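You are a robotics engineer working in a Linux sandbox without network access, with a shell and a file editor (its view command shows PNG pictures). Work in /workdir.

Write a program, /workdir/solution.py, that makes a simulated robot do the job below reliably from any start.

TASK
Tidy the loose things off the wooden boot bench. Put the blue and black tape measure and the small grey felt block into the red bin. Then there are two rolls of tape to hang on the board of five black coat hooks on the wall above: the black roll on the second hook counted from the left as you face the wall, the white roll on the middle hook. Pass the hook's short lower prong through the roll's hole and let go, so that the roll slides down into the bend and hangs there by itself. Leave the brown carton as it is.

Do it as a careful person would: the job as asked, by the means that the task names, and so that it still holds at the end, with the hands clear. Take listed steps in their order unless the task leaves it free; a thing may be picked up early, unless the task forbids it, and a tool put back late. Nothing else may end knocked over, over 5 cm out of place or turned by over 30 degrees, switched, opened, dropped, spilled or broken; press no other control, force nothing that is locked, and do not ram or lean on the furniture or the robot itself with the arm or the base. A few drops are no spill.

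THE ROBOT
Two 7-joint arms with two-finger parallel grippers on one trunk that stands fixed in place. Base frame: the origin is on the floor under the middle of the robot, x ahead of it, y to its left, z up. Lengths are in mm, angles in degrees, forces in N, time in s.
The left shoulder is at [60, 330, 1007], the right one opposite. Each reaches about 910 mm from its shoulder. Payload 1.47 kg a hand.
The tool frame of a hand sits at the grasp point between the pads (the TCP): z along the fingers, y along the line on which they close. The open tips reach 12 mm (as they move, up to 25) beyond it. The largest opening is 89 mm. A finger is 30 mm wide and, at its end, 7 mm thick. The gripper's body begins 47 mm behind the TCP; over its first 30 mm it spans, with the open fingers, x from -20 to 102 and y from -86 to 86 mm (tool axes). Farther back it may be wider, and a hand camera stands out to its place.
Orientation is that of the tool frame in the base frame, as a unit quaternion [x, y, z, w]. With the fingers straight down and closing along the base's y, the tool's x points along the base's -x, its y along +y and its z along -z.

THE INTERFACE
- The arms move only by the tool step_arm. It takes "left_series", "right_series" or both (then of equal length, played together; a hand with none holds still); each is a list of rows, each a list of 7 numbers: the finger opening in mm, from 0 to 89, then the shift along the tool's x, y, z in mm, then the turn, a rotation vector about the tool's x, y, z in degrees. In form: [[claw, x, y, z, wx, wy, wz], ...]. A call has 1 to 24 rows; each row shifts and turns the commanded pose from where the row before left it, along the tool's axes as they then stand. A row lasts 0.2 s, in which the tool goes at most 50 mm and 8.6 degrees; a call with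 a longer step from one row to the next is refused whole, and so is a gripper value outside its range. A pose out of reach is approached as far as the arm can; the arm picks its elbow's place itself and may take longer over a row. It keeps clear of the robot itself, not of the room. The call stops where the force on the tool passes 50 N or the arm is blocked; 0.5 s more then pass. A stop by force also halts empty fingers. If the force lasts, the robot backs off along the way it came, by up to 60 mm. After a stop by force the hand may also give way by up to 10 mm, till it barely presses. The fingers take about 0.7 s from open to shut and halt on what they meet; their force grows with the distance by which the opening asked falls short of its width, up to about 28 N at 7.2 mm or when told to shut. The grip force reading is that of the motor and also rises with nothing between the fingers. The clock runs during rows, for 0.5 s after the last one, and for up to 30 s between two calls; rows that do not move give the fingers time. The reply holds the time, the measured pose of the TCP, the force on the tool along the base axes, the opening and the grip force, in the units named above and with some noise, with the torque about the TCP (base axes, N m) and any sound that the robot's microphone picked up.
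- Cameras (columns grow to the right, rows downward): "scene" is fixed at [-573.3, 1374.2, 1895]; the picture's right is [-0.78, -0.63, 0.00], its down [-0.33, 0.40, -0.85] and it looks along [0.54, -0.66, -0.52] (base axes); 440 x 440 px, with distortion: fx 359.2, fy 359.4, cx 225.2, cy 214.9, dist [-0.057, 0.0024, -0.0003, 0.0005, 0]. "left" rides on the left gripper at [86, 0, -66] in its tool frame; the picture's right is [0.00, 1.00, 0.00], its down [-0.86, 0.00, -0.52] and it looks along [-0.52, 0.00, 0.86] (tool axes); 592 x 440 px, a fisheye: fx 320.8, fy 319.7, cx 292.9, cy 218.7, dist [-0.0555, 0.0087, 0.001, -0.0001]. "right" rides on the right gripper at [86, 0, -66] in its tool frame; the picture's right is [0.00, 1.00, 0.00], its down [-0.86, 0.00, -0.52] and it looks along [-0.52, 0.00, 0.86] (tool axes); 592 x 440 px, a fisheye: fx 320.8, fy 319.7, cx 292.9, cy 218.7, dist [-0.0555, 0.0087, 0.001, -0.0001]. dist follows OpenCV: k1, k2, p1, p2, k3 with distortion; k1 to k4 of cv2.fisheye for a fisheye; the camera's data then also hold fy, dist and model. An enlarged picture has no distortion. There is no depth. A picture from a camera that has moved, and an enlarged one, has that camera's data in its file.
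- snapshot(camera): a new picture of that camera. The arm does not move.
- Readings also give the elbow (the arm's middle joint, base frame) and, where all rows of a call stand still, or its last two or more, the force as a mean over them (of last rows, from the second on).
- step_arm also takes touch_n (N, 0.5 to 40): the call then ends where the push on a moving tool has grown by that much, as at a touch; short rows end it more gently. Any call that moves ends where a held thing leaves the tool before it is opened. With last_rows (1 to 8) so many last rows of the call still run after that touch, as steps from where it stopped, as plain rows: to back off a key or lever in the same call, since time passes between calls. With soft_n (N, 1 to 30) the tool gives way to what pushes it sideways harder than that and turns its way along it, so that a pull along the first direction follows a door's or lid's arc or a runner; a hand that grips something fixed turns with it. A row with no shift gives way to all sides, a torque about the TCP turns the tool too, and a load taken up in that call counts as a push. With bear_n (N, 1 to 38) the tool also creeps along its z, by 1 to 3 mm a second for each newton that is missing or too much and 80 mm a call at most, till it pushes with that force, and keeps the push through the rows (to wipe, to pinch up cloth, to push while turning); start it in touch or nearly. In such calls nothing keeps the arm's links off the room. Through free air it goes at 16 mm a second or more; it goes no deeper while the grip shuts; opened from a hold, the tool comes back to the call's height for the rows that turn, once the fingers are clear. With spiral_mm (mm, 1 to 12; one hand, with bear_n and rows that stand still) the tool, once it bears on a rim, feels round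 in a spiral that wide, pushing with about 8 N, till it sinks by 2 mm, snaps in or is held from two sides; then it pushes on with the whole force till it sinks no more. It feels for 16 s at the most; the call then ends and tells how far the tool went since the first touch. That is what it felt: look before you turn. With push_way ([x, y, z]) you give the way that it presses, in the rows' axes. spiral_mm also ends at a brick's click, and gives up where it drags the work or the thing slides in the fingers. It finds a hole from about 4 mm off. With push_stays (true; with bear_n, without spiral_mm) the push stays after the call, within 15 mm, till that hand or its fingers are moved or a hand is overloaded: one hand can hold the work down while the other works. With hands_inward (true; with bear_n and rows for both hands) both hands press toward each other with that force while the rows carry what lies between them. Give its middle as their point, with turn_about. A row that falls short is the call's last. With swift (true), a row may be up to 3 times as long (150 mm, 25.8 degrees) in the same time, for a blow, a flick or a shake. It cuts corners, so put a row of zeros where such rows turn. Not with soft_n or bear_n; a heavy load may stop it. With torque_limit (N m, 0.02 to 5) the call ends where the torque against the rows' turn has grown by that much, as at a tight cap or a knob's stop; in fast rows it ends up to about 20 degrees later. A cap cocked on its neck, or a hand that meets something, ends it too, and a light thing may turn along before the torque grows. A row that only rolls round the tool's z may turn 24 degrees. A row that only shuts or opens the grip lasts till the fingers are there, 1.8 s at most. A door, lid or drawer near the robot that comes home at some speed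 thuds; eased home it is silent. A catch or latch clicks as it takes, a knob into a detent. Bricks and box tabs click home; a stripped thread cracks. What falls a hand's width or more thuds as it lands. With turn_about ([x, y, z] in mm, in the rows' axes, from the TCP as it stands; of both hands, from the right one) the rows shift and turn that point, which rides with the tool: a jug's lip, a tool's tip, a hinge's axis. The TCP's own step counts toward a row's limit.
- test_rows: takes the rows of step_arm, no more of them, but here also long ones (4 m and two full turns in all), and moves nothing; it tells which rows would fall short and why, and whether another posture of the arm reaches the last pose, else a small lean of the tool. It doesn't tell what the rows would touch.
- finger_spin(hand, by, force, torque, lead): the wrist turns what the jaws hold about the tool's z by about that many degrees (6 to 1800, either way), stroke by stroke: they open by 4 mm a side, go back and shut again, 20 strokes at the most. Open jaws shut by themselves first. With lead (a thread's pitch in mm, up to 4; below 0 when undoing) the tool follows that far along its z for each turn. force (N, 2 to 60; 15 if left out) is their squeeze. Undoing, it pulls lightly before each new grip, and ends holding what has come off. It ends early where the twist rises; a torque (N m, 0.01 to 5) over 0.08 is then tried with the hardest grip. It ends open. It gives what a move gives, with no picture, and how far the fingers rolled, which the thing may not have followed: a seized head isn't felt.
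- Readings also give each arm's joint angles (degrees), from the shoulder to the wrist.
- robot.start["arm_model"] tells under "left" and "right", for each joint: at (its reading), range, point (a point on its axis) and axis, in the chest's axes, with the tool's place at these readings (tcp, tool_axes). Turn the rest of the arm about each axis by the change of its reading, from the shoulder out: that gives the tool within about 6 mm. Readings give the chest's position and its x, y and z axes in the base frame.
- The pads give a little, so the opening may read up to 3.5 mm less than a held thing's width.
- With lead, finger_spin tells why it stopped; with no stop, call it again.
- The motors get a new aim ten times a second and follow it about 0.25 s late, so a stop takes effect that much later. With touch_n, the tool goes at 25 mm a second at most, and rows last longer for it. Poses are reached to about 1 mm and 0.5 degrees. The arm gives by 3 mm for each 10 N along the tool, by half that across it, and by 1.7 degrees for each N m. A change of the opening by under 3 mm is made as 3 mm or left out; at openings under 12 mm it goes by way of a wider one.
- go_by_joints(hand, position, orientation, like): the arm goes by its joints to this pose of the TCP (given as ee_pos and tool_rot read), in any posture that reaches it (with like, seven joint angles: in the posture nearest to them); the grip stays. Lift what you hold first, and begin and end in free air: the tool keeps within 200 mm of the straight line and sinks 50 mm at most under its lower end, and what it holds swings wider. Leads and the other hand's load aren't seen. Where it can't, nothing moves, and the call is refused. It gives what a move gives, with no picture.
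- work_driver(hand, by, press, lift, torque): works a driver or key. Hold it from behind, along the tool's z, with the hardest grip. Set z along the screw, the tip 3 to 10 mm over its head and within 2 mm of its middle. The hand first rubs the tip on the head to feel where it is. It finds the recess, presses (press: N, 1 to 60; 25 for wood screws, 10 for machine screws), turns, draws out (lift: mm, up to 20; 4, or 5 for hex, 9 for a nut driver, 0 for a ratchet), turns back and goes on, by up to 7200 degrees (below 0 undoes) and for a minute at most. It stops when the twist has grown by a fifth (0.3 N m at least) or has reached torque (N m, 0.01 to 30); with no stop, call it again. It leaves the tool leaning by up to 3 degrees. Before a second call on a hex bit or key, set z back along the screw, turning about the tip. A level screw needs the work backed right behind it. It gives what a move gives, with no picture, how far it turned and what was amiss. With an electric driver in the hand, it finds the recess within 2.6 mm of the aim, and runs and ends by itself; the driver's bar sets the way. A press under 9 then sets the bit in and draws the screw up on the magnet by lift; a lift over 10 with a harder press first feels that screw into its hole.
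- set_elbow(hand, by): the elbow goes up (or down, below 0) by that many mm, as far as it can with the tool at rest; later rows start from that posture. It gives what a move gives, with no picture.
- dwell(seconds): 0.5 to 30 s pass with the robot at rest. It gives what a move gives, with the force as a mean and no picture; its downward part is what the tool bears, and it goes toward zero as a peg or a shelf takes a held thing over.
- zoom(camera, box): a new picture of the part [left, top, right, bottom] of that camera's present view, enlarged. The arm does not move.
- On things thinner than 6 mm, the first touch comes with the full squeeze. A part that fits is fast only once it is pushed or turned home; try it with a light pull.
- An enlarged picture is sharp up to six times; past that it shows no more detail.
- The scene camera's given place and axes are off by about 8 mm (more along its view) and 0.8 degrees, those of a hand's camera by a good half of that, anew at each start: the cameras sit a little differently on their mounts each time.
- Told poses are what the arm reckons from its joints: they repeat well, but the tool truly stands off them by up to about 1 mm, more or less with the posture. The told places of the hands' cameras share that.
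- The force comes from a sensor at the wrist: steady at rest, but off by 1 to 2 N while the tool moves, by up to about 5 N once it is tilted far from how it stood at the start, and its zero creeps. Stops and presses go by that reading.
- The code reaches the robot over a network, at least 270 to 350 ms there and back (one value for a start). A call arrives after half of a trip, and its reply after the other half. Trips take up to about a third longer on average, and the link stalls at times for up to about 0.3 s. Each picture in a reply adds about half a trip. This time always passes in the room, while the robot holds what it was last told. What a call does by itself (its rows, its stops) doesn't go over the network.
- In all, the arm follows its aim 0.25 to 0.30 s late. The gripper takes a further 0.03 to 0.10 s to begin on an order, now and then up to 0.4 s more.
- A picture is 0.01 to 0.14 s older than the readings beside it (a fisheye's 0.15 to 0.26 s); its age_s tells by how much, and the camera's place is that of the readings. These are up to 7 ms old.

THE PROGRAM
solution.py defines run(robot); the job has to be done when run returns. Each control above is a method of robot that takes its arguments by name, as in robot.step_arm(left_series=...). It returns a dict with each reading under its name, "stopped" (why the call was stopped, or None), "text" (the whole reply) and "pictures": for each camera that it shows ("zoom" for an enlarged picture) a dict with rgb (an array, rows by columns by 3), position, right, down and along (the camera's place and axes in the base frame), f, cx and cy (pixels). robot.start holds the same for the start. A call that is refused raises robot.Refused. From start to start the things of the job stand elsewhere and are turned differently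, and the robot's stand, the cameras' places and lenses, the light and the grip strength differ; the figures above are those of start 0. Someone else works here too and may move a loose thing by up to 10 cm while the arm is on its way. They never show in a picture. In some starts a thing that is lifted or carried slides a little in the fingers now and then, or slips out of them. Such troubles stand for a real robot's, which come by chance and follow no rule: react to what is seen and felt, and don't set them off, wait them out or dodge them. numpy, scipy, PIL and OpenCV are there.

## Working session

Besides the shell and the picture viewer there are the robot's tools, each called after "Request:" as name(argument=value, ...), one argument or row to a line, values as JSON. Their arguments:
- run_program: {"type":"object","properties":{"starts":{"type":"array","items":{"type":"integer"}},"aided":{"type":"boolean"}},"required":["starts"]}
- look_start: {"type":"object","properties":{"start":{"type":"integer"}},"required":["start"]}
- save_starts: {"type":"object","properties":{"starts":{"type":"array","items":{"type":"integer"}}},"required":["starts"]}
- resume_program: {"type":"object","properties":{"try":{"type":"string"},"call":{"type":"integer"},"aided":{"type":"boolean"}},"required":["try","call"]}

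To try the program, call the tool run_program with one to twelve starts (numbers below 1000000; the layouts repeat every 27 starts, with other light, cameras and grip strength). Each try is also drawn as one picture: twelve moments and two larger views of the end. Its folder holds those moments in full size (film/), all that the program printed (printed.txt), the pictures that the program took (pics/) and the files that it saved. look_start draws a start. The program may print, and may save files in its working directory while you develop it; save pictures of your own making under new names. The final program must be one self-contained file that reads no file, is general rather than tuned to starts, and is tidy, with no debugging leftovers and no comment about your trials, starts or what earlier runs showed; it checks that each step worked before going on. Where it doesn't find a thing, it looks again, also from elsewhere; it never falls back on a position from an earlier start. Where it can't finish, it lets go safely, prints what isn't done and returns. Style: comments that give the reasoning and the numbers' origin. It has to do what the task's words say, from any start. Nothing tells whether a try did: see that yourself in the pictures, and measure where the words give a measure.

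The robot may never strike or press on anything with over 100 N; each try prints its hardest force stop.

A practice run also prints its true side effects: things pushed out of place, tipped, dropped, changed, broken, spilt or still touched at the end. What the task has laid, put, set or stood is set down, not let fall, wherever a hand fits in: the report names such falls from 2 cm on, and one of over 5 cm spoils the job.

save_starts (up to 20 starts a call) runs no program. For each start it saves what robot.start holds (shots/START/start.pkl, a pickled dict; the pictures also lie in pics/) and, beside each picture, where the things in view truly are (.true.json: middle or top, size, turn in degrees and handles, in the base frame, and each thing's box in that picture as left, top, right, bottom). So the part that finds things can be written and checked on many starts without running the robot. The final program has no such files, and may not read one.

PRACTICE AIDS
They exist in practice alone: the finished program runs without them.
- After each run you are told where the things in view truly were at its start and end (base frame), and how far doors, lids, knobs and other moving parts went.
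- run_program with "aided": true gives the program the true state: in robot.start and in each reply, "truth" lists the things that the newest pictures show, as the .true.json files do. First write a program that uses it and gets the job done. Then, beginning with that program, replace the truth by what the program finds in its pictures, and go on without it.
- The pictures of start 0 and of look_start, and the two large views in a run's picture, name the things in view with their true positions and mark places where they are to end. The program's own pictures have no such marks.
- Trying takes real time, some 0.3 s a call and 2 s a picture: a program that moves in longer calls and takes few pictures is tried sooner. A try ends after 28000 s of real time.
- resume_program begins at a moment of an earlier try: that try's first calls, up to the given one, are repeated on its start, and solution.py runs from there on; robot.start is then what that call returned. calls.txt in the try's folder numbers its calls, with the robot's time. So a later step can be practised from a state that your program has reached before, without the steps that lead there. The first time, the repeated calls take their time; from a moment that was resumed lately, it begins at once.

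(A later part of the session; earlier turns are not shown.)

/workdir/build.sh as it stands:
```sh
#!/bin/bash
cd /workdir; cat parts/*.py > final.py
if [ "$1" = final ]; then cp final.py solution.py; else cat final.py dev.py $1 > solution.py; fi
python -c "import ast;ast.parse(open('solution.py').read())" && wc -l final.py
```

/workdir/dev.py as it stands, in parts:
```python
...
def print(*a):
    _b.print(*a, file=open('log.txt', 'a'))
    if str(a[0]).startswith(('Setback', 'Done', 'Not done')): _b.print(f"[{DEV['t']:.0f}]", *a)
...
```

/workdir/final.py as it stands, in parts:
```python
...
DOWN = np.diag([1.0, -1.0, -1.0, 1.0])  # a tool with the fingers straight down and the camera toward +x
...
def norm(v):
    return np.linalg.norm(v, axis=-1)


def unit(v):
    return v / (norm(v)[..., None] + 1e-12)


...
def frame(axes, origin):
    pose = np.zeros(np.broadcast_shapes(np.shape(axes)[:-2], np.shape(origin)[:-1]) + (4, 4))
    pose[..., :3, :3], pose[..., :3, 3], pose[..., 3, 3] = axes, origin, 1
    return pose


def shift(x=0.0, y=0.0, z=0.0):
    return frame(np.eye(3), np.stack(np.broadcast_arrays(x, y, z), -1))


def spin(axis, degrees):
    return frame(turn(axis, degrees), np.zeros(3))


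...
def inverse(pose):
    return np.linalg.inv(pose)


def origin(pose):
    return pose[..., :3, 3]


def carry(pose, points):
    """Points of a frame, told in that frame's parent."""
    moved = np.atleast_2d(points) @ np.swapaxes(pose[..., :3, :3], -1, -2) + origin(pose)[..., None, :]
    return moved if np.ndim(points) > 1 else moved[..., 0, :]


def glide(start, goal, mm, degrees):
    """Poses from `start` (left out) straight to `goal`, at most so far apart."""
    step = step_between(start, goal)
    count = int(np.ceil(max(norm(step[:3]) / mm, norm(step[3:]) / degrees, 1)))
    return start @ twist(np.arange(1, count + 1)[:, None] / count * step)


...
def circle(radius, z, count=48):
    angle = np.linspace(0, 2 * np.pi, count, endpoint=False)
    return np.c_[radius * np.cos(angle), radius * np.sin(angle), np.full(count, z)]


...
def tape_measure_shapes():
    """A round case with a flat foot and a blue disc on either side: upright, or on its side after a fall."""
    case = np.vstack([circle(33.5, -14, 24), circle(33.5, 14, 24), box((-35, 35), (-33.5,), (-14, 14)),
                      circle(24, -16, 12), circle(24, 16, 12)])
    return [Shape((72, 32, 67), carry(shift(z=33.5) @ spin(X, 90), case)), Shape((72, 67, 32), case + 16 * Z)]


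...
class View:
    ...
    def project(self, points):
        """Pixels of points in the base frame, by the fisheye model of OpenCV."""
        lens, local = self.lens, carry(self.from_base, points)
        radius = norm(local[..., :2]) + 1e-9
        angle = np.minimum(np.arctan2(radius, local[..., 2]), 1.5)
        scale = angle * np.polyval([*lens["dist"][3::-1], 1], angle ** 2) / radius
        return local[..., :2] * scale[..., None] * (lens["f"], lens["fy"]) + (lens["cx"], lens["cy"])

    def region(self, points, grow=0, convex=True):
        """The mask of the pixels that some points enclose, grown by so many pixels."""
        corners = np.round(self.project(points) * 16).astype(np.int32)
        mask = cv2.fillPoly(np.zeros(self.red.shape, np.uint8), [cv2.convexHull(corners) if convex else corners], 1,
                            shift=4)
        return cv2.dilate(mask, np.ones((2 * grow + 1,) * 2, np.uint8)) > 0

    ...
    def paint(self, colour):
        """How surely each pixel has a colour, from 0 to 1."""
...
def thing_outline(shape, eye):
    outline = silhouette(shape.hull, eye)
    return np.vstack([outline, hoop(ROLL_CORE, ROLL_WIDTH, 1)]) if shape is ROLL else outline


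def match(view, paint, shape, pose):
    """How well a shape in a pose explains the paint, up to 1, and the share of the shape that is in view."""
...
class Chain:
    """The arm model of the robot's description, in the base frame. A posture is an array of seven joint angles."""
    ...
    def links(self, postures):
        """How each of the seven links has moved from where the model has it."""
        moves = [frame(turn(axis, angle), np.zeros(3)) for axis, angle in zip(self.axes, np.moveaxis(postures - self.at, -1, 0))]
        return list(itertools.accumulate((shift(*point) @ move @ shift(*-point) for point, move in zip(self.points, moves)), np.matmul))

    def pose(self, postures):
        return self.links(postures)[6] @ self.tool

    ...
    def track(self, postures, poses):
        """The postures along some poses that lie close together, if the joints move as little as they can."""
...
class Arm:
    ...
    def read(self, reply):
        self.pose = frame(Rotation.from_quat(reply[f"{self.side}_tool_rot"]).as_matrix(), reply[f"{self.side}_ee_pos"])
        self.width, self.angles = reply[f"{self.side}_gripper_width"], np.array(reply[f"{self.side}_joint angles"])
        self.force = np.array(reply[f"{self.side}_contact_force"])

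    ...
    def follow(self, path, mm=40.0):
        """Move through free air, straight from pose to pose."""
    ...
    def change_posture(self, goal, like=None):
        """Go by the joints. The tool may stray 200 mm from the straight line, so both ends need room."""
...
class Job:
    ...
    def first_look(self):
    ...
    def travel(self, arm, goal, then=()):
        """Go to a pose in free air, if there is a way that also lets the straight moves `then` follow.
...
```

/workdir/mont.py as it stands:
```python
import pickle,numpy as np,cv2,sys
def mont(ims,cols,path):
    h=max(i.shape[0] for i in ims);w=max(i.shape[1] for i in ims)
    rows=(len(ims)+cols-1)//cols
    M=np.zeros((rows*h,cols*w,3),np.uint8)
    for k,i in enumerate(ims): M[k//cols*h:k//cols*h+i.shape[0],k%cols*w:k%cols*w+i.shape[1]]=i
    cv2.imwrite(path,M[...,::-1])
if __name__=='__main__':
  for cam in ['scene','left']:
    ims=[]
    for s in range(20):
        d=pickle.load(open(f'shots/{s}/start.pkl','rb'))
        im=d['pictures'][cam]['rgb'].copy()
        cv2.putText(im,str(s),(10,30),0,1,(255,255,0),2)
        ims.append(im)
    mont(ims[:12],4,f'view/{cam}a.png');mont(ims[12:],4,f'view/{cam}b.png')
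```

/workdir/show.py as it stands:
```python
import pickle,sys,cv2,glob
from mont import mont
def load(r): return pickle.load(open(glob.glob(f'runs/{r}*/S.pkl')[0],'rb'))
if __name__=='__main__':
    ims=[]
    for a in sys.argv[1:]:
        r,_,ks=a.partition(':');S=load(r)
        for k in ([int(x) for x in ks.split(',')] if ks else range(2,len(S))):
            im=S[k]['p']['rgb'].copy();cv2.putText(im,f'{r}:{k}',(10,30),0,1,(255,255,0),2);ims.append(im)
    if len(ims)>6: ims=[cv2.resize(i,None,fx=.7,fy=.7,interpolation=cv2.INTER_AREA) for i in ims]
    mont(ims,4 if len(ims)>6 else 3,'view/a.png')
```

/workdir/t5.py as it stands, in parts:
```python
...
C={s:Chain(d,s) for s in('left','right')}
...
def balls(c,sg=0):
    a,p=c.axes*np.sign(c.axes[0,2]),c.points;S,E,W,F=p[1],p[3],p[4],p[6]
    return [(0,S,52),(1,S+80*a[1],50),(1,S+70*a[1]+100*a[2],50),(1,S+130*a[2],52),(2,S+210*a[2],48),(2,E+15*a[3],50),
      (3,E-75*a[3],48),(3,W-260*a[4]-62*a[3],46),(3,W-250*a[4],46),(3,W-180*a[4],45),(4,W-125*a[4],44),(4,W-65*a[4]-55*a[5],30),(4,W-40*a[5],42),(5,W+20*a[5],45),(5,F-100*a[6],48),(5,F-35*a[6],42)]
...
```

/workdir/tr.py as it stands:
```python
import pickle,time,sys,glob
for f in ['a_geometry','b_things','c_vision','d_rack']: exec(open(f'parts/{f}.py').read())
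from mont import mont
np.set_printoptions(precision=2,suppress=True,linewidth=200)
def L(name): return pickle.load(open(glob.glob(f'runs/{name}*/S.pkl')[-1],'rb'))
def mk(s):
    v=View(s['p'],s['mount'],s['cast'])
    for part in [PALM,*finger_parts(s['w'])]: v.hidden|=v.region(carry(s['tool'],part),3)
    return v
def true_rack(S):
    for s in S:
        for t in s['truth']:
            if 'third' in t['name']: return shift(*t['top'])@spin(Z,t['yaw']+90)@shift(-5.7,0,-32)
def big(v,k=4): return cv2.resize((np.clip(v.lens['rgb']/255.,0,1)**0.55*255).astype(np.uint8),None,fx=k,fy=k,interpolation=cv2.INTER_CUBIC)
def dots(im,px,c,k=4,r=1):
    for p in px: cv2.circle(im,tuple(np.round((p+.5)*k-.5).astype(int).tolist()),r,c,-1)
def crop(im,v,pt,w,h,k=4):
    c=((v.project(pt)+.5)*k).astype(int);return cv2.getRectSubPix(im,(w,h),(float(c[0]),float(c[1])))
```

View /workdir/view/a.png

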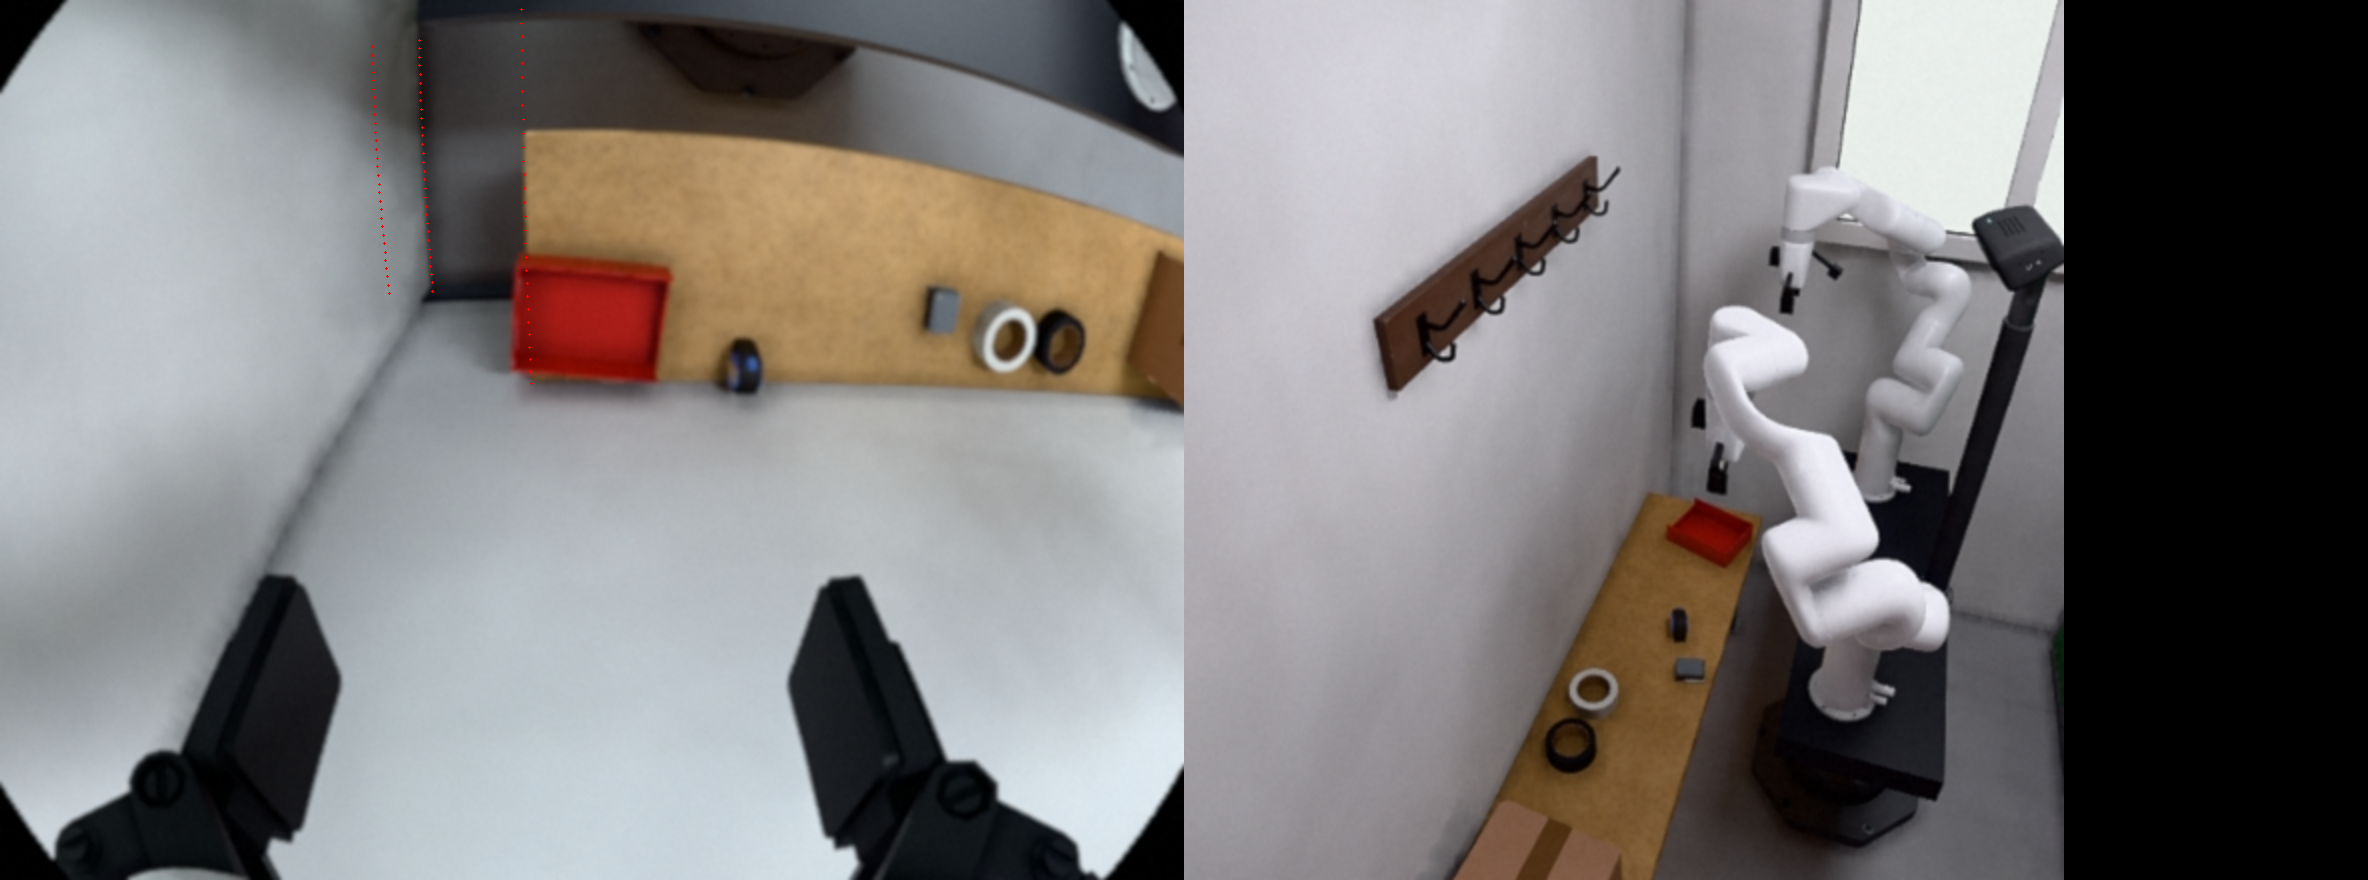

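```bash
cd /workdir; cat > x_meas.py <<'E'

def _run(robot):
    job = Job(robot); job.first_look(); arm = job.arms[0]; wall = job.room.wall
    c = Chain(robot.start, 'left')
    def go(name, P):
        like = c.track(arm.angles, glide(arm.pose, P, 20, 5))[-1]
        b = arm.pose; arm.change_posture(P, like.tolist())
        return norm(origin(arm.pose) - origin(P)) < 3
    def series(name, f):
        if not job.travel(arm, f(130)): print('Setback no travel', name); return
        o = []
        for d in (100, 70, 50, 40, 30, 20, 12, 6):
            ok = go(name, f(d)); o.append((d, bool(ok)))
            if not ok: break
        print('Setback', name, o, arm.angles)
        arm.follow([f(130)])
    y = carry(inverse(wall), arm.shoulder)[1]
    series('wall', lambda d: wall @ shift(-d - 11, y - 150, 400) @ spin(Y, -50) @ DOWN)
    w = origin(job.white.pose)
    series('roll', lambda d: frame((wall @ DOWN)[:3, :3], w + (0, 0, 51 + d)))
    series('plate', lambda d: frame(DOWN[:3, :3], (140, 50, 751 + d)))
E
./build.sh x_meas.py; python - <<'E'
import json,glob,numpy as np
for s in range(27):
    T={}
    for f in glob.glob(f'/workdir/shots/{s}/pics/*true.json'):
        for t in json.load(open(f))['things']: T[t['name']+str(t.get('centre',''))]=t
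    h=[t for t in T.values() if 'third' in t['name']]
    if not h: print(s,'no hook');continue
    h=h[0];a=np.radians(h['yaw']+90);n=np.array([np.cos(a),np.sin(a)]);l=np.array([-n[1],n[0]]);o=np.array(h['top'][:2])+n*55.3
    W=lambda p:(int((np.array(p[:2])-o)@n),int((np.array(p[:2])-o)@l))
    print(s,int(np.degrees(a)),'L',W([60,330]),'R',W([60,-330]),' '.join(f"{t['name'].split()[-1]}{W(t['centre'])}" for t in T.values() if 'centre' in t))
E
```

```text
1408 final.py
0 45 L (-424, -59) R (-891, -526) measure(-172, -388) bin(-212, -621) block(-105, -207) roll(-110, 149) roll(-110, 9)
1 0 L (-640, 230) R (-640, -430) measure(-279, -197) bin(-223, -521) block(-241, -59) roll(-110, 150) roll(-110, 10)
2 0 L (-640, 130) R (-640, -530) measure(-200, -244) bin(-168, -629) block(-194, -367) roll(-110, 150) roll(-110, 10)
3 0 L (-640, 130) R (-640, -530) measure(-247, -324) bin(-247, -633) block(-57, -270) roll(-110, 150) roll(-110, 10)
4 0 L (-590, 80) R (-590, -580) measure(-282, -405) bin(-182, -659) block(-278, -219) roll(-110, 150) roll(-110, 10)
5 0 L (-640, 180) R (-640, -480) measure(-231, -305) bin(-228, -508) block(-61, -371) roll(-110, 150) roll(-110, 10)
6 0 L (-640, 130) R (-640, -530) measure(-131, -340) bin(-146, -619) block(-127, -104) roll(-110, 150) roll(-110, 10)
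7 0 L (-640, 80) R (-640, -580) measure(-104, -357) bin(-123, -595) block(-278, -293) roll(-110, 150) roll(-110, 10)
8 0 L (-640, 130) R (-640, -530) measure(-294, -222) bin(-138, -542) block(-134, -125) roll(-110, 150) roll(-110, 10)
9 0 L (-590, 180) R (-590, -480) measure(-171, -398) bin(-111, -599) block(-47, -126) roll(-110, 150) roll(-110, 10)
10 0 L (-640, 80) R (-640, -580) measure(-329, -177) bin(-83, -356) block(-162, -174) roll(-110, 150) roll(-110, 10)
11 0 L (-790, 80) R (-790, -580) measure(-311, -250) bin(-195, -634) block(-222, -218) roll(-110, 150) roll(-110, 10)
12 45 L (-424, -59) R (-891, -526) measure(-44, -453) bin(-294, -564) block(-57, -159) roll(-110, 149) roll(-110, 9)
13 0 L (-690, 80) R (-690, -580) measure(-139, -368) bin(-121, -640) block(-271, -108) roll(-110, 150) roll(-110, 10)
14 0 L (-690, 80) R (-690, -580) measure(-164, -367) bin(-233, -542) block(-295, -128) roll(-110, 150) roll(-110, 10)
15 45 L (-474, -58) R (-941, -525) measure(-241, -130) bin(-171, -602) block(-227, -352) roll(-110, 149) roll(-110, 9)
16 0 L (-590, -20) R (-590, -680) measure(-37, -446) bin(-111, -665) block(-142, -131) roll(-110, 150) roll(-110, 10)
17 0 L (-640, 330) R (-640, -330) measure(-222, -136) bin(-270, -550) block(-81, -106) roll(-110, 150) roll(-110, 10)
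18 0 L (-590, 180) R (-590, -480) measure(-117, -351) bin(-121, -530) block(-188, -203) roll(-110, 150) roll(-110, 10)
19 0 L (-640, 130) R (-640, -530) measure(-308, -176) bin(-179, -663) block(-153, -213) roll(-110, 150) roll(-110, 10)
20 0 L (-640, 180) R (-640, -480) measure(-142, -294) bin(-246, -532) block(-315, -251) roll(-110, 150) roll(-110, 10)
21 0 L (-590, 180) R (-590, -480) measure(-278, -289) bin(-231, -499) block(-58, -282) roll(-110, 150) roll(-110, 10)
22 -45 L (-941, 125) R (-474, -341) measure(-297, -190) bin(-220, -569) block(-48, -312) roll(-110, 149) roll(-110, 9)
23 0 L (-640, 30) R (-640, -630) measure(-242, -244) bin(-232, -599) block(-304, -128) roll(-110, 150) roll(-110, 10)
24 0 L (-690, 80) R (-690, -580) measure(-202, -344) bin(-299, -619) block(-216, 21) roll(-110, 150) roll(-110, 10)
25 0 L (-640, 130) R (-640, -530) measure(-87, -224) bin(-158, -533) block(-256, -11) roll(-110, 150) roll(-110, 10)
26 0 L (-690, 380) R (-690, -280) measure(-40, -345) bin(-181, -572) block(-224, -52) roll(-110, 150) roll(-110, 10)
```

Request:
run_program(
  starts=[1],
  aided=true,
)

```text
start 1: the program ran to its end; ended at 51 s after 36 calls; force stops 0; side effects: none; picture: runs/018_start1/film.png
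truly, at the start (base frame, mm): tape measure middle [421.0, -97.0, 493.0], turned -38.0 degrees; parts bin middle [477.0, -421.0, 490.0], turned -112.0 degrees; felt block middle [459.0, 41.0, 477.0], turned 88.0 degrees; tape roll middle [590.0, 250.0, 480.0], turned -90.0 degrees; second coat hooks hook top [645.0, 240.0, 1568.0], turned -90.0 degrees; tape roll middle [590.0, 110.0, 480.0], turned -90.0 degrees; third coat hooks hook top [645.0, 100.0, 1568.0], turned -90.0 degrees
truly, at the end (base frame, mm): tape measure middle [421.0, -97.0, 493.0], turned -38.0 degrees; parts bin middle [477.0, -421.0, 490.0], turned -112.0 degrees; felt block middle [459.0, 41.0, 477.0], turned 88.0 degrees; tape roll middle [590.0, 250.0, 480.0], turned -90.0 degrees; second coat hooks hook top [645.0, 240.0, 1568.0], turned -90.0 degrees; tape roll middle [590.0, 110.0, 480.0], turned -90.0 degrees; third coat hooks hook top [645.0, 100.0, 1568.0], turned -90.0 degrees
[19] Setback wall [(100, True), (70, True), (50, True), (40, True), (30, True), (20, True), (12, True), (6, True)] [  17.1   26.6   -6.7  108.6 -122.     7.6  131.5]
[33] Setback roll [(100, True), (70, True), (50, True), (40, True), (30, True), (20, True), (12, True), (6, True)] [  8.1  73.8  15.4  84.  -33.8  27.2  43.6]
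[49] Setback plate [(100, True), (70, True), (50, True), (40, True), (30, True), (20, True), (12, True), (6, True)] [ 13.   -8.4  66.7 164.4  23.2  20.5  57.7]
```

```bash
cd /workdir; cat > t7.py <<'E'
exec(open('t5.py').read().split("if __name__")[0])
import re
wall=shift(*(702*unit(X+Y)))@spin(Z,45)
for l in open('runs/017_start12/log.txt'):
    m=re.match(r'Setback refused (\w+) \[(.*?)\]',l)
    if not m: continue
    c=C[m[1]];q=np.array(m[2].split(),float);qs=np.linspace(c.at,q,30);L=c.links(qs)
    B=balls(c);P=np.stack([carry(inverse(wall)@L[j],pt) for j,pt,r in B],1);R=np.array([b[2] for b in B])
    cw=(-P[...,0]-R).min(1);cs=(P[...,1]+750-R).min(1)
    t=origin(c.pose(qs));u=unit(t[-1]-t[0]);dev=norm(np.cross(t-t[0],u)).max()
    print(m[1],q,'wall end/min',cw[-1].round(),cw.min().round(),'side',cs[-1].round(),cs.min().round(),'dev',dev.round(),'sink',(min(t[0,2],t[-1,2])-t[:,2].min()).round())
E
python t7.py | awk 'NR%3==1' | head -30
```

```text
left [120.6 -74.  -75.9 107.   34.4  77.1 -85. ] wall end/min 14.0 14.0 side 497.0 497.0 dev 48.0 sink 18.0
left [-61.   66.1 100.  106.2  41.8  81.8 -90. ] wall end/min 20.0 20.0 side 497.0 365.0 dev 321.0 sink 256.0
left [  55.2  101.  -113.7  101.7  -93.9  138.  -100. ] wall end/min 47.0 20.0 side 474.0 474.0 dev 121.0 sink 46.0
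left [129.6 -98.8 -62.6 108.9   7.2  68.2  25. ] wall end/min 24.0 7.0 side 497.0 497.0 dev 16.0 sink 9.0
left [-120.9  -33.9  102.6  104.   121.7  159.2  -10. ] wall end/min 47.0 47.0 side 497.0 447.0 dev 330.0 sink 38.0
left [-58.2  31.5  74.5 102.8  69.1 108.6  75. ] wall end/min 47.0 47.0 side 497.0 424.0 dev 215.0 sink 127.0
left [163.5 -82.9 -66.9  50.7   2.7 124.5 -65. ] wall end/min 11.0 -34.0 side 349.0 349.0 dev 37.0 sink 0.0
left [-163.7  -50.6  155.4   42.6   98.3  159.8 -100. ] wall end/min 12.0 12.0 side 349.0 267.0 dev 387.0 sink 121.0
left [161.3 -72.7 -86.1  50.   17.5 126.5  15. ] wall end/min 12.0 -27.0 side 349.0 349.0 dev 23.0 sink 0.0
left [-163.9  -50.5  156.    42.6   97.8  159.6  -10. ] wall end/min 12.0 12.0 side 349.0 267.0 dev 386.0 sink 122.0
left [-14.   87.4 122.4  50.6  -4.5 124.6 120. ] wall end/min 12.0 12.0 side 349.0 292.0 dev 302.0 sink 116.0
left [ 32.7  56.3 -16.   42.6 161.9 145.1 -40. ] wall end/min 172.0 125.0 side 242.0 242.0 dev 281.0 sink 0.0
left [  32.7   56.4  -16.    42.5  161.9  145.  -130. ] wall end/min 172.0 125.0 side 241.0 241.0 dev 282.0 sink 0.0
left [ 32.6  56.3 -15.9  42.5 161.8 145.   50. ] wall end/min 172.0 125.0 side 242.0 242.0 dev 281.0 sink 0.0
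left [ 16.3  94.5 148.3  42.9   5.  102.2 145. ] wall end/min 177.0 125.0 side 241.0 241.0 dev 533.0 sink 97.0
right [ 116.4 -105.2  -65.   122.9   15.7   60.6  -70. ] wall end/min 511.0 511.0 side 79.0 59.0 dev 16.0 sink 2.0
right [-113.5  -65.2   91.8  119.3 -129.6  166.3  -20. ] wall end/min 495.0 443.0 side 92.0 92.0 dev 364.0 sink 0.0
right [-76.2  59.8  97.8 118.4  57.2  87.4 -10. ] wall end/min 511.0 374.0 side 86.0 86.0 dev 301.0 sink 260.0
right [ 116.4 -105.2  -65.   122.9   15.6   60.6 -160. ] wall end/min 511.0 511.0 side 79.0 59.0 dev 16.0 sink 2.0
right [-74.1  26.   78.6 116.   78.  116.4 160. ] wall end/min 511.0 433.0 side 89.0 89.0 dev 200.0 sink 141.0
right [ 116.5 -105.2  -65.   122.9   15.7   60.6  110. ] wall end/min 511.0 511.0 side 79.0 59.0 dev 16.0 sink 2.0
```

```bash
cd /workdir; python show.py 016_start22:13,14,15 016_start16:41,42,43; sed -n 110,268p parts/c_vision.py
```

```text
    return pixels + offset[:, None] * normal, normal, np.maximum(peak, 0) * 6  # a clean step of 1 gives about 1


def align(view, image, outline_from, start, spread, reaches, noise=0.7):
    """Move a model from the pose `start` till its outline lies on the edges of an image.

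    outline_from(eye) gives the outline in the model's frame. `spread` tells how far off each of the three shifts
    and three turns may be, and `noise` how far off an edge may be, in pixels. The edges are sought anew for each
    of `reaches`. Returns the pose and the share of the outline that lies on an edge in the end.
    """
    spread, state = np.asarray(spread, float), np.zeros(6)
    nudges = np.vstack([np.zeros(6), 1e-3 * np.eye(6)])
    for reach in reaches:
        pose = start @ twist(state * spread)
        outline = outline_from(carry(inverse(pose), view.eye))
        edges, normal, strength = find_edges(view, image, carry(pose, outline), reach)
        for _ in range(3):
            misses = dot(view.project(carry(start @ twist((state + nudges) * spread), outline[:, 0])) - edges, normal)
            miss, slope = misses[0], (misses[1:] - misses[0]) / 1e-3
            weight = ramp(strength, 0.1, 0.5) / (1 + (miss / (0.3 * reach)) ** 2) / noise ** 2  # forgives outliers
            state -= np.linalg.solve((slope * weight) @ slope.T + np.eye(6), (slope * weight) @ miss + state)
    return start @ twist(state * spread), np.mean((strength > 0.25) & (np.abs(miss) < 1.2))


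def calibrate(picture, tool, opening, cast):
    """The small error of a hand camera's mount, as a pose in its own axes, from where it sees the open fingers."""
    view, pad = View(picture, np.eye(4), cast), opening / 2
    # The edges of a wide open finger against the background: the pad's end and far side, the tip's end and back.
    edges = np.vstack([stroke((11, pad, 10.58), (-11, pad, 10.58), (0, -1, 1), 10),
                       stroke((-14.23, pad, 6.6), (-14.23, pad, -24.4), (-1, -1, 0), 14),
                       stroke((15.77, pad + 3, 9.69), (15.77, pad + 5.5, 9.69), (1, 0, 1), 5),
                       stroke((15.77, pad + 6.9, 7.7), (15.77, pad + 6.9, -0.3), (0, 1, 0), 7)])
    outline = carry(view.from_base @ tool, np.vstack([edges, edges * (1, -1, 1)]))
    image = view.green / 80
    # The mount can be off by more than a fingertip is thick, so a coarse search over shifts comes first.
    steps = np.arange(-12, 12.1, 1.5)
    starts = view.pose @ shift(*grid(steps, steps, 1.5 * steps))
    pixels, _, inside = np.moveaxis(view.project(carry(view.pose, outline)), 1, 0)
    moved, toward = view.project(carry(starts, outline[:, 0])), 4 * unit(inside - pixels)
    start = starts[(sample(image, moved + toward) - sample(image, moved - toward)).sum(1).argmax()]
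    seen, support = align(view, image, lambda eye: outline, start, (4, 4, 6, 0.3, 0.3, 0.3), (7, 4, 3), noise=0.45)
    return inverse(seen) @ view.pose if support > 0.6 else np.eye(4)


# ---------------------------------------------------------------------------------------------- the bench

def find_wall(views):
    """The wall's frame: it runs along the far side of the strip that holds the most wood."""
    points = np.c_[(*grid(np.arange(-400, 1300, 10.0), np.arange(-1300, 1300, 10.0), [BENCH_TOP]),)]
    wood = points[np.max([sample(view.wood * ~view.hidden, view.project(points)) for view in views], 0) > 0.5]
    if len(wood) < 1000:  # a fifth of the bench
        return None
    strip = np.r_[-np.ones(4), np.ones(round(BENCH_DEPTH / 10)), -np.ones(4)]
    fits = []
    for yaw in np.arange(-90, 90.1, 1.0):
        votes = np.correlate(np.histogram(wood @ turn(Z, yaw)[:, 0], np.arange(-200, 1600, 10))[0], strip)
        fits.append((votes.max(), yaw, -200 + 10 * (votes.argmax() + 4) + BENCH_DEPTH + BENCH_GAP))
    _, yaw, distance = max(fits)
    rough = spin(Z, yaw) @ shift(distance, 0, BENCH_TOP)
    return max((refit_wall(view, rough, 2.0) for view in views), key=lambda fit: fit[1])[0]


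def refit_wall(view, wall, yaw_spread):
    """The wall's frame, fitted to the two long edges of the bench near the camera, and the fit's support."""
    near = carry(inverse(wall), view.eye)
    span, far = 1.2 * near[2], -BENCH_GAP
    outline = np.vstack([stroke((far, -span, 0), (far, span, 0), -X, 80),
                         stroke((far - BENCH_DEPTH, -span, 0), (far - BENCH_DEPTH, span, 0), X, 20)])
    start = wall @ shift(y=near[1])
    reach = 15 * view.pixels_per_mm(origin(start))
    fit, support = align(view, view.wood, lambda eye: outline, start, (10, 0, 0, 0, 0, yaw_spread),
                         (max(reach, 5), 5, 3), noise=2.0)
    return (fit @ shift(y=-near[1]) if support > 0.2 else wall), support


def thing_outline(shape, eye):
    outline = silhouette(shape.hull, eye)
    return np.vstack([outline, hoop(ROLL_CORE, ROLL_WIDTH, 1)]) if shape is ROLL else outline


def match(view, paint, shape, pose):
    """How well a shape in a pose explains the paint, up to 1, and the share of the shape that is in view."""
    rim = carry(pose, silhouette(shape.hull, carry(inverse(pose), view.eye))[:, 0])
    inside = view.region(rim, convex=False)
    around = view.region(rim, int(8 * view.pixels_per_mm(origin(pose))) + 1, convex=False) & ~inside
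    area = cv2.contourArea(view.project(rim).astype(np.float32))
    in_view = min((inside & ~view.hidden).sum() / max(area, 1), 1)
    if shape is ROLL:  # the sides of a roll take on the colour of the bench, so only its top is judged
        hole = view.region(carry(pose, circle(ROLL_CORE, ROLL_WIDTH)))
        inside, around = view.region(carry(pose, circle(ROLL_OUT, ROLL_WIDTH))) & ~hole, around | hole
    inside, around = inside & ~view.hidden, around & ~view.hidden
    if inside.sum() < 20 or around.sum() < 20:
        return 0.0, 0.0
    return paint[inside].mean() - paint[around].mean(), in_view


def bench_region(view, room):
    """Note how far along the wall a view shows the bench, and return the mask of its top."""
    xs = np.linspace(-BENCH_GAP - BENCH_DEPTH + 4, -BENCH_GAP - 3, 36)
    pixels = view.project(carry(room.wall, np.c_[(*grid(xs, STRIPS, [0]),)])).reshape(len(xs), len(STRIPS), 2)
    lit_wood = view.wood * (view.warmth > 0.53) * (view.level > 0.72)  # this leaves out the carton
    shown, wood, bare = (sample(image * ~view.hidden, pixels).mean(0) for image in (1.0, lit_wood, 1.0 * (view.warmth < 0.3)))
    room.strips[(bare > 0.8) & (room.strips == 0)] = -1
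    room.strips[wood > 0.05 + 0.25 * shown] = 1
    if room.strips.max() < 1:
        raise Setback("the bench's top was not found")
    low, high = room.bench_ends()
    corners = [(xs[0], low, 0), (xs[0], high, 0), (xs[-1], high, 0), (xs[-1], low, 0), (xs[0], low, 0)]
    return view.region(carry(room.wall, np.vstack([np.linspace(a, b, 60) for a, b in itertools.pairwise(corners)])),
                       convex=False)


def likely_places(view, votes, wall, shape):
    """Up to four places on the bench where the votes for a colour gather in a patch of a shape's size."""
    cell, (length, width, height) = 4.0, shape.size
    xs, ys = np.arange(-BENCH_DEPTH - 20, -10, cell), np.arange(-1300, 1300, cell)
    level = height if shape is ROLL else (height + shape.hull[:, 2].mean()) / 2
    plan = sample(votes, view.project(carry(wall, np.c_[(*grid(xs, ys, [level]),)]))).reshape(len(xs), len(ys))
    radius = cell * norm(np.moveaxis(np.indices((67, 67)) - 33, 0, -1))
    if shape is ROLL:
        pattern = 1.0 * ((radius > ROLL_CORE) & (radius < ROLL_OUT)) - 0.3 * (radius < ROLL_IN - 4)
    else:
        pattern = 1.0 * (radius < (length + width) / 4)
    response = cv2.filter2D(plan, -1, pattern / pattern.clip(0).sum(), borderType=cv2.BORDER_CONSTANT)
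    for _ in range(4):
        i, j = np.unravel_index(response.argmax(), response.shape)
        if response[i, j] < 0.1:
            return
        yield wall @ shift(xs[i], ys[j])
        response[np.hypot((xs - xs[i])[:, None], ys - ys[j]) < 0.4 * (length + width)] = 0


def locate(view, wall, on_bench, thing, tray):
    """The shape and pose of a thing that rests on the bench or in the bin, and the share of it in view; or None."""
    paint = view.paint(thing.colour).astype(np.float32)
    # The wall and the floor are white, grey or black too, so these colours count only in front of the bench.
    votes = np.where(on_bench | (thing.colour in ("red", "brown")), 1.3 * paint - 0.3, 0.3 * (paint - 1)) * ~view.hidden
    guesses = [] if thing.pose is None else [(thing.shape, thing.pose, 0.03)]
    for shape in thing.shapes:
        yaws = [0] if shape is ROLL else range(0, 180, 30)
        doubt = 0.0 if shape is thing.shapes[0] else -0.1  # a thing is taken as fallen only if that fits clearly
        guesses += [(shape, place @ spin(Z, yaw), doubt)
                    for place in likely_places(view, votes, wall, shape) for yaw in yaws]
    best, found = 0.5, None
    for shape, pose, bonus in guesses:
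        in_tray = thing is not tray and tray.pose is not None and tray.covers(origin(pose))
        if in_tray and unit(view.eye - origin(pose))[2] < 0.8:  # over 37 degrees off plumb, the bin's walls hide it
            continue
        pose = shift(z=BENCH_TOP + BIN_FLOOR * in_tray - origin(pose)[2]) @ pose
        reach = np.clip(0.25 * shape.size[0] * view.pixels_per_mm(origin(pose)), 4, 40)
        pose, _ = align(view, paint, lambda eye: thing_outline(shape, eye), pose,
                        (20, 20, 0, 0, 0, 0 if shape is ROLL else 20), (reach, 0.6 * reach + 1, 0.3 * reach + 2, 3))
        score, in_view = match(view, paint, shape, pose)
        score += bonus + 0.1 * (in_view - 1)
        if score <= best or in_view < (0.25 if bonus > 0 else 0.5):
            continue
        if thing.colour != "blue and black" or view.paint("blue")[view.region(carry(pose, shape.hull))].sum() > 1:
            best, found = score, (shape, pose, in_view)
    return found
```

View /workdir/view/a.png

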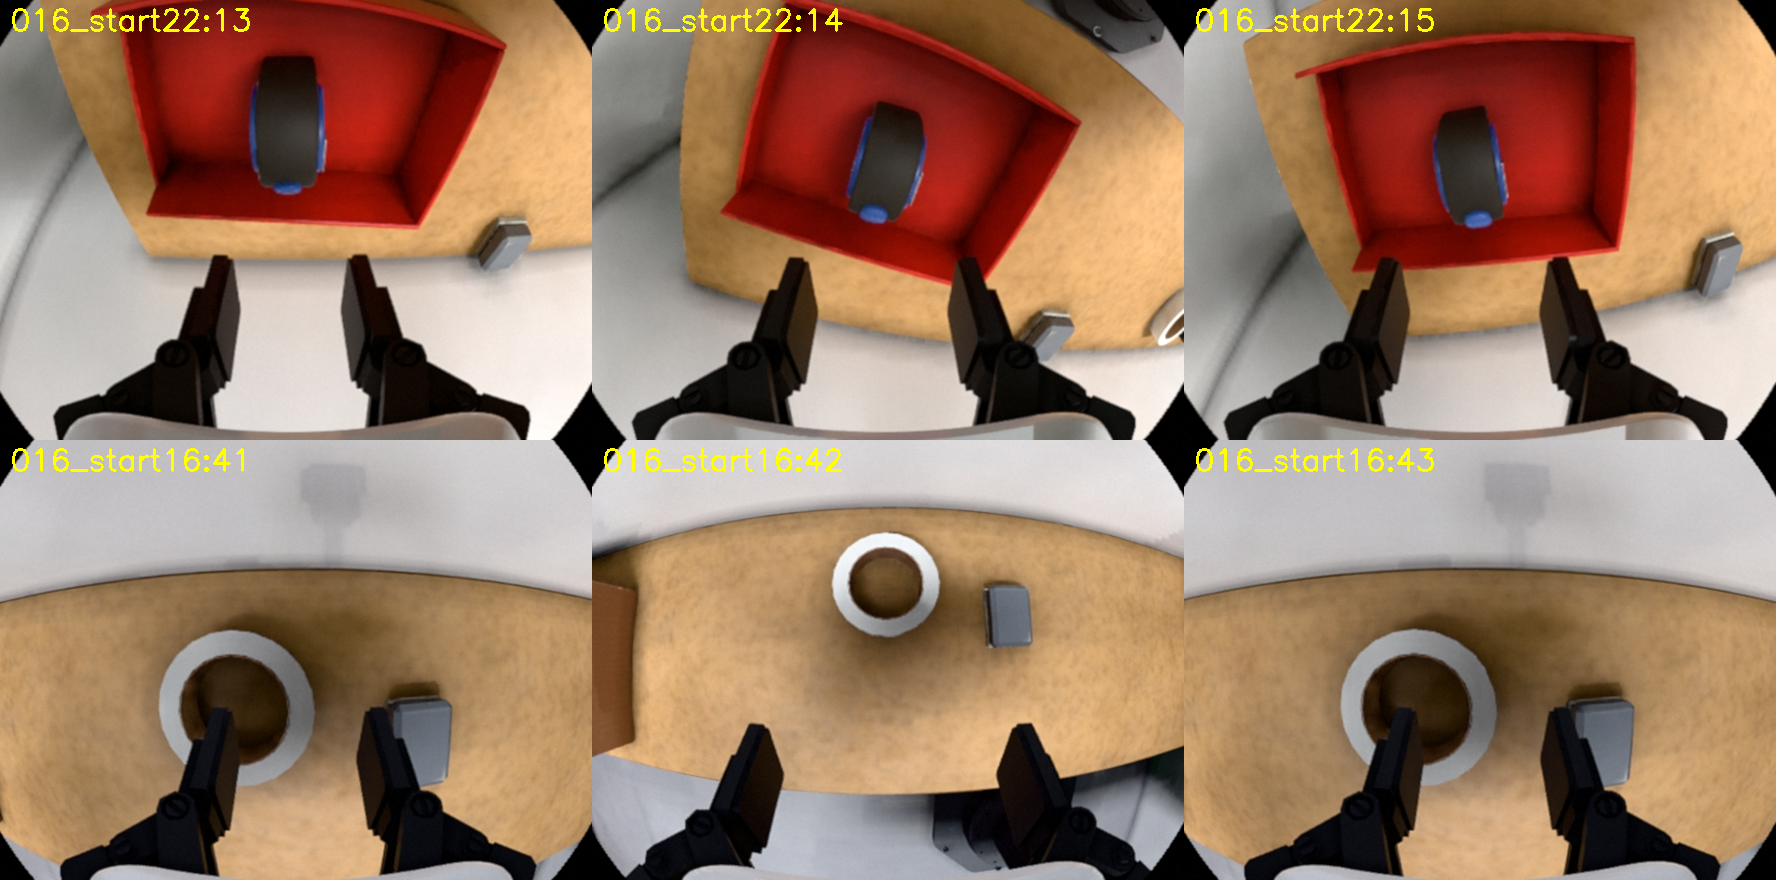

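```bash
cd /workdir; cat > t8.py <<'E'
exec(open('tr.py').read())
S=L('016_start22');ims=[]
for k in (13,14,15):
    v=mk(S[k]);t=[t for t in S[k]['truth'] if t['name']=='tape measure'][0];print(t)
    P=shift(t['centre'][0],t['centre'][1],464)@spin(Z,t['yaw']);sh=tape_measure_shapes()[0]
    im=big(v,3);dots(im,v.project(carry(P,thing_outline(sh,carry(inverse(P),v.eye))[:,0])),(0,255,0),3)
    ims.append(crop(im,v,np.array(t['centre']),500,500,3))
    p=cv2.resize((v.paint('blue and black')*255).astype(np.uint8),None,fx=3,fy=3);ims.append(crop(np.dstack([p]*3),v,np.array(t['centre']),500,500,3))
    m=v.region(carry(P,sh.hull))
    for n in('level','warmth','redness'): print(n,np.percentile(getattr(v,n)[m],[5,25,50,75,95]))
mont(ims,4,'view/a.png')
S=L('016_start16');v=mk(S[41]);m=v.region(carry(shift(540,360,460),circle(56,40)))&~v.region(carry(shift(540,360,460),circle(39,40)))&~v.hidden
for n in('level','warmth','redness'): print(n,np.percentile(getattr(v,n)[m],[5,25,50,75,95]))
E
python t8.py
```

```text
{'name': 'tape measure', 'centre': [84.0, -681.0, 497.0], 'size': [72.0, 32.0, 67.0], 'yaw': -45.0, 'tilt': 1, 'foot_top_z': [464.0, 531.0]}
level [0.03 0.13 0.24 0.29 0.36]
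warmth [0.06 0.14 0.21 0.53 1.13]
redness [0.02 0.05 0.09 0.28 0.89]
{'name': 'tape measure', 'centre': [84.0, -681.0, 497.0], 'size': [72.0, 32.0, 67.0], 'yaw': -45.0, 'tilt': 1, 'foot_top_z': [464.0, 531.0]}
level [0.08 0.23 0.31 0.36 0.43]
warmth [-0.84  0.1   0.16  0.29  0.99]
redness [-0.32  0.04  0.07  0.15  0.65]
{'name': 'tape measure', 'centre': [84.0, -681.0, 497.0], 'size': [72.0, 32.0, 67.0], 'yaw': -45.0, 'tilt': 1, 'foot_top_z': [464.0, 531.0]}
level [0.07 0.19 0.28 0.32 0.4 ]
warmth [-0.4   0.13  0.18  0.35  1.07]
redness [-0.09  0.05  0.07  0.17  0.82]
level [0.57 0.78 1.01 1.19 1.27]
warmth [-0.04 -0.04 -0.03 -0.01  0.36]
redness [-0.04 -0.03 -0.02 -0.01  0.15]
```

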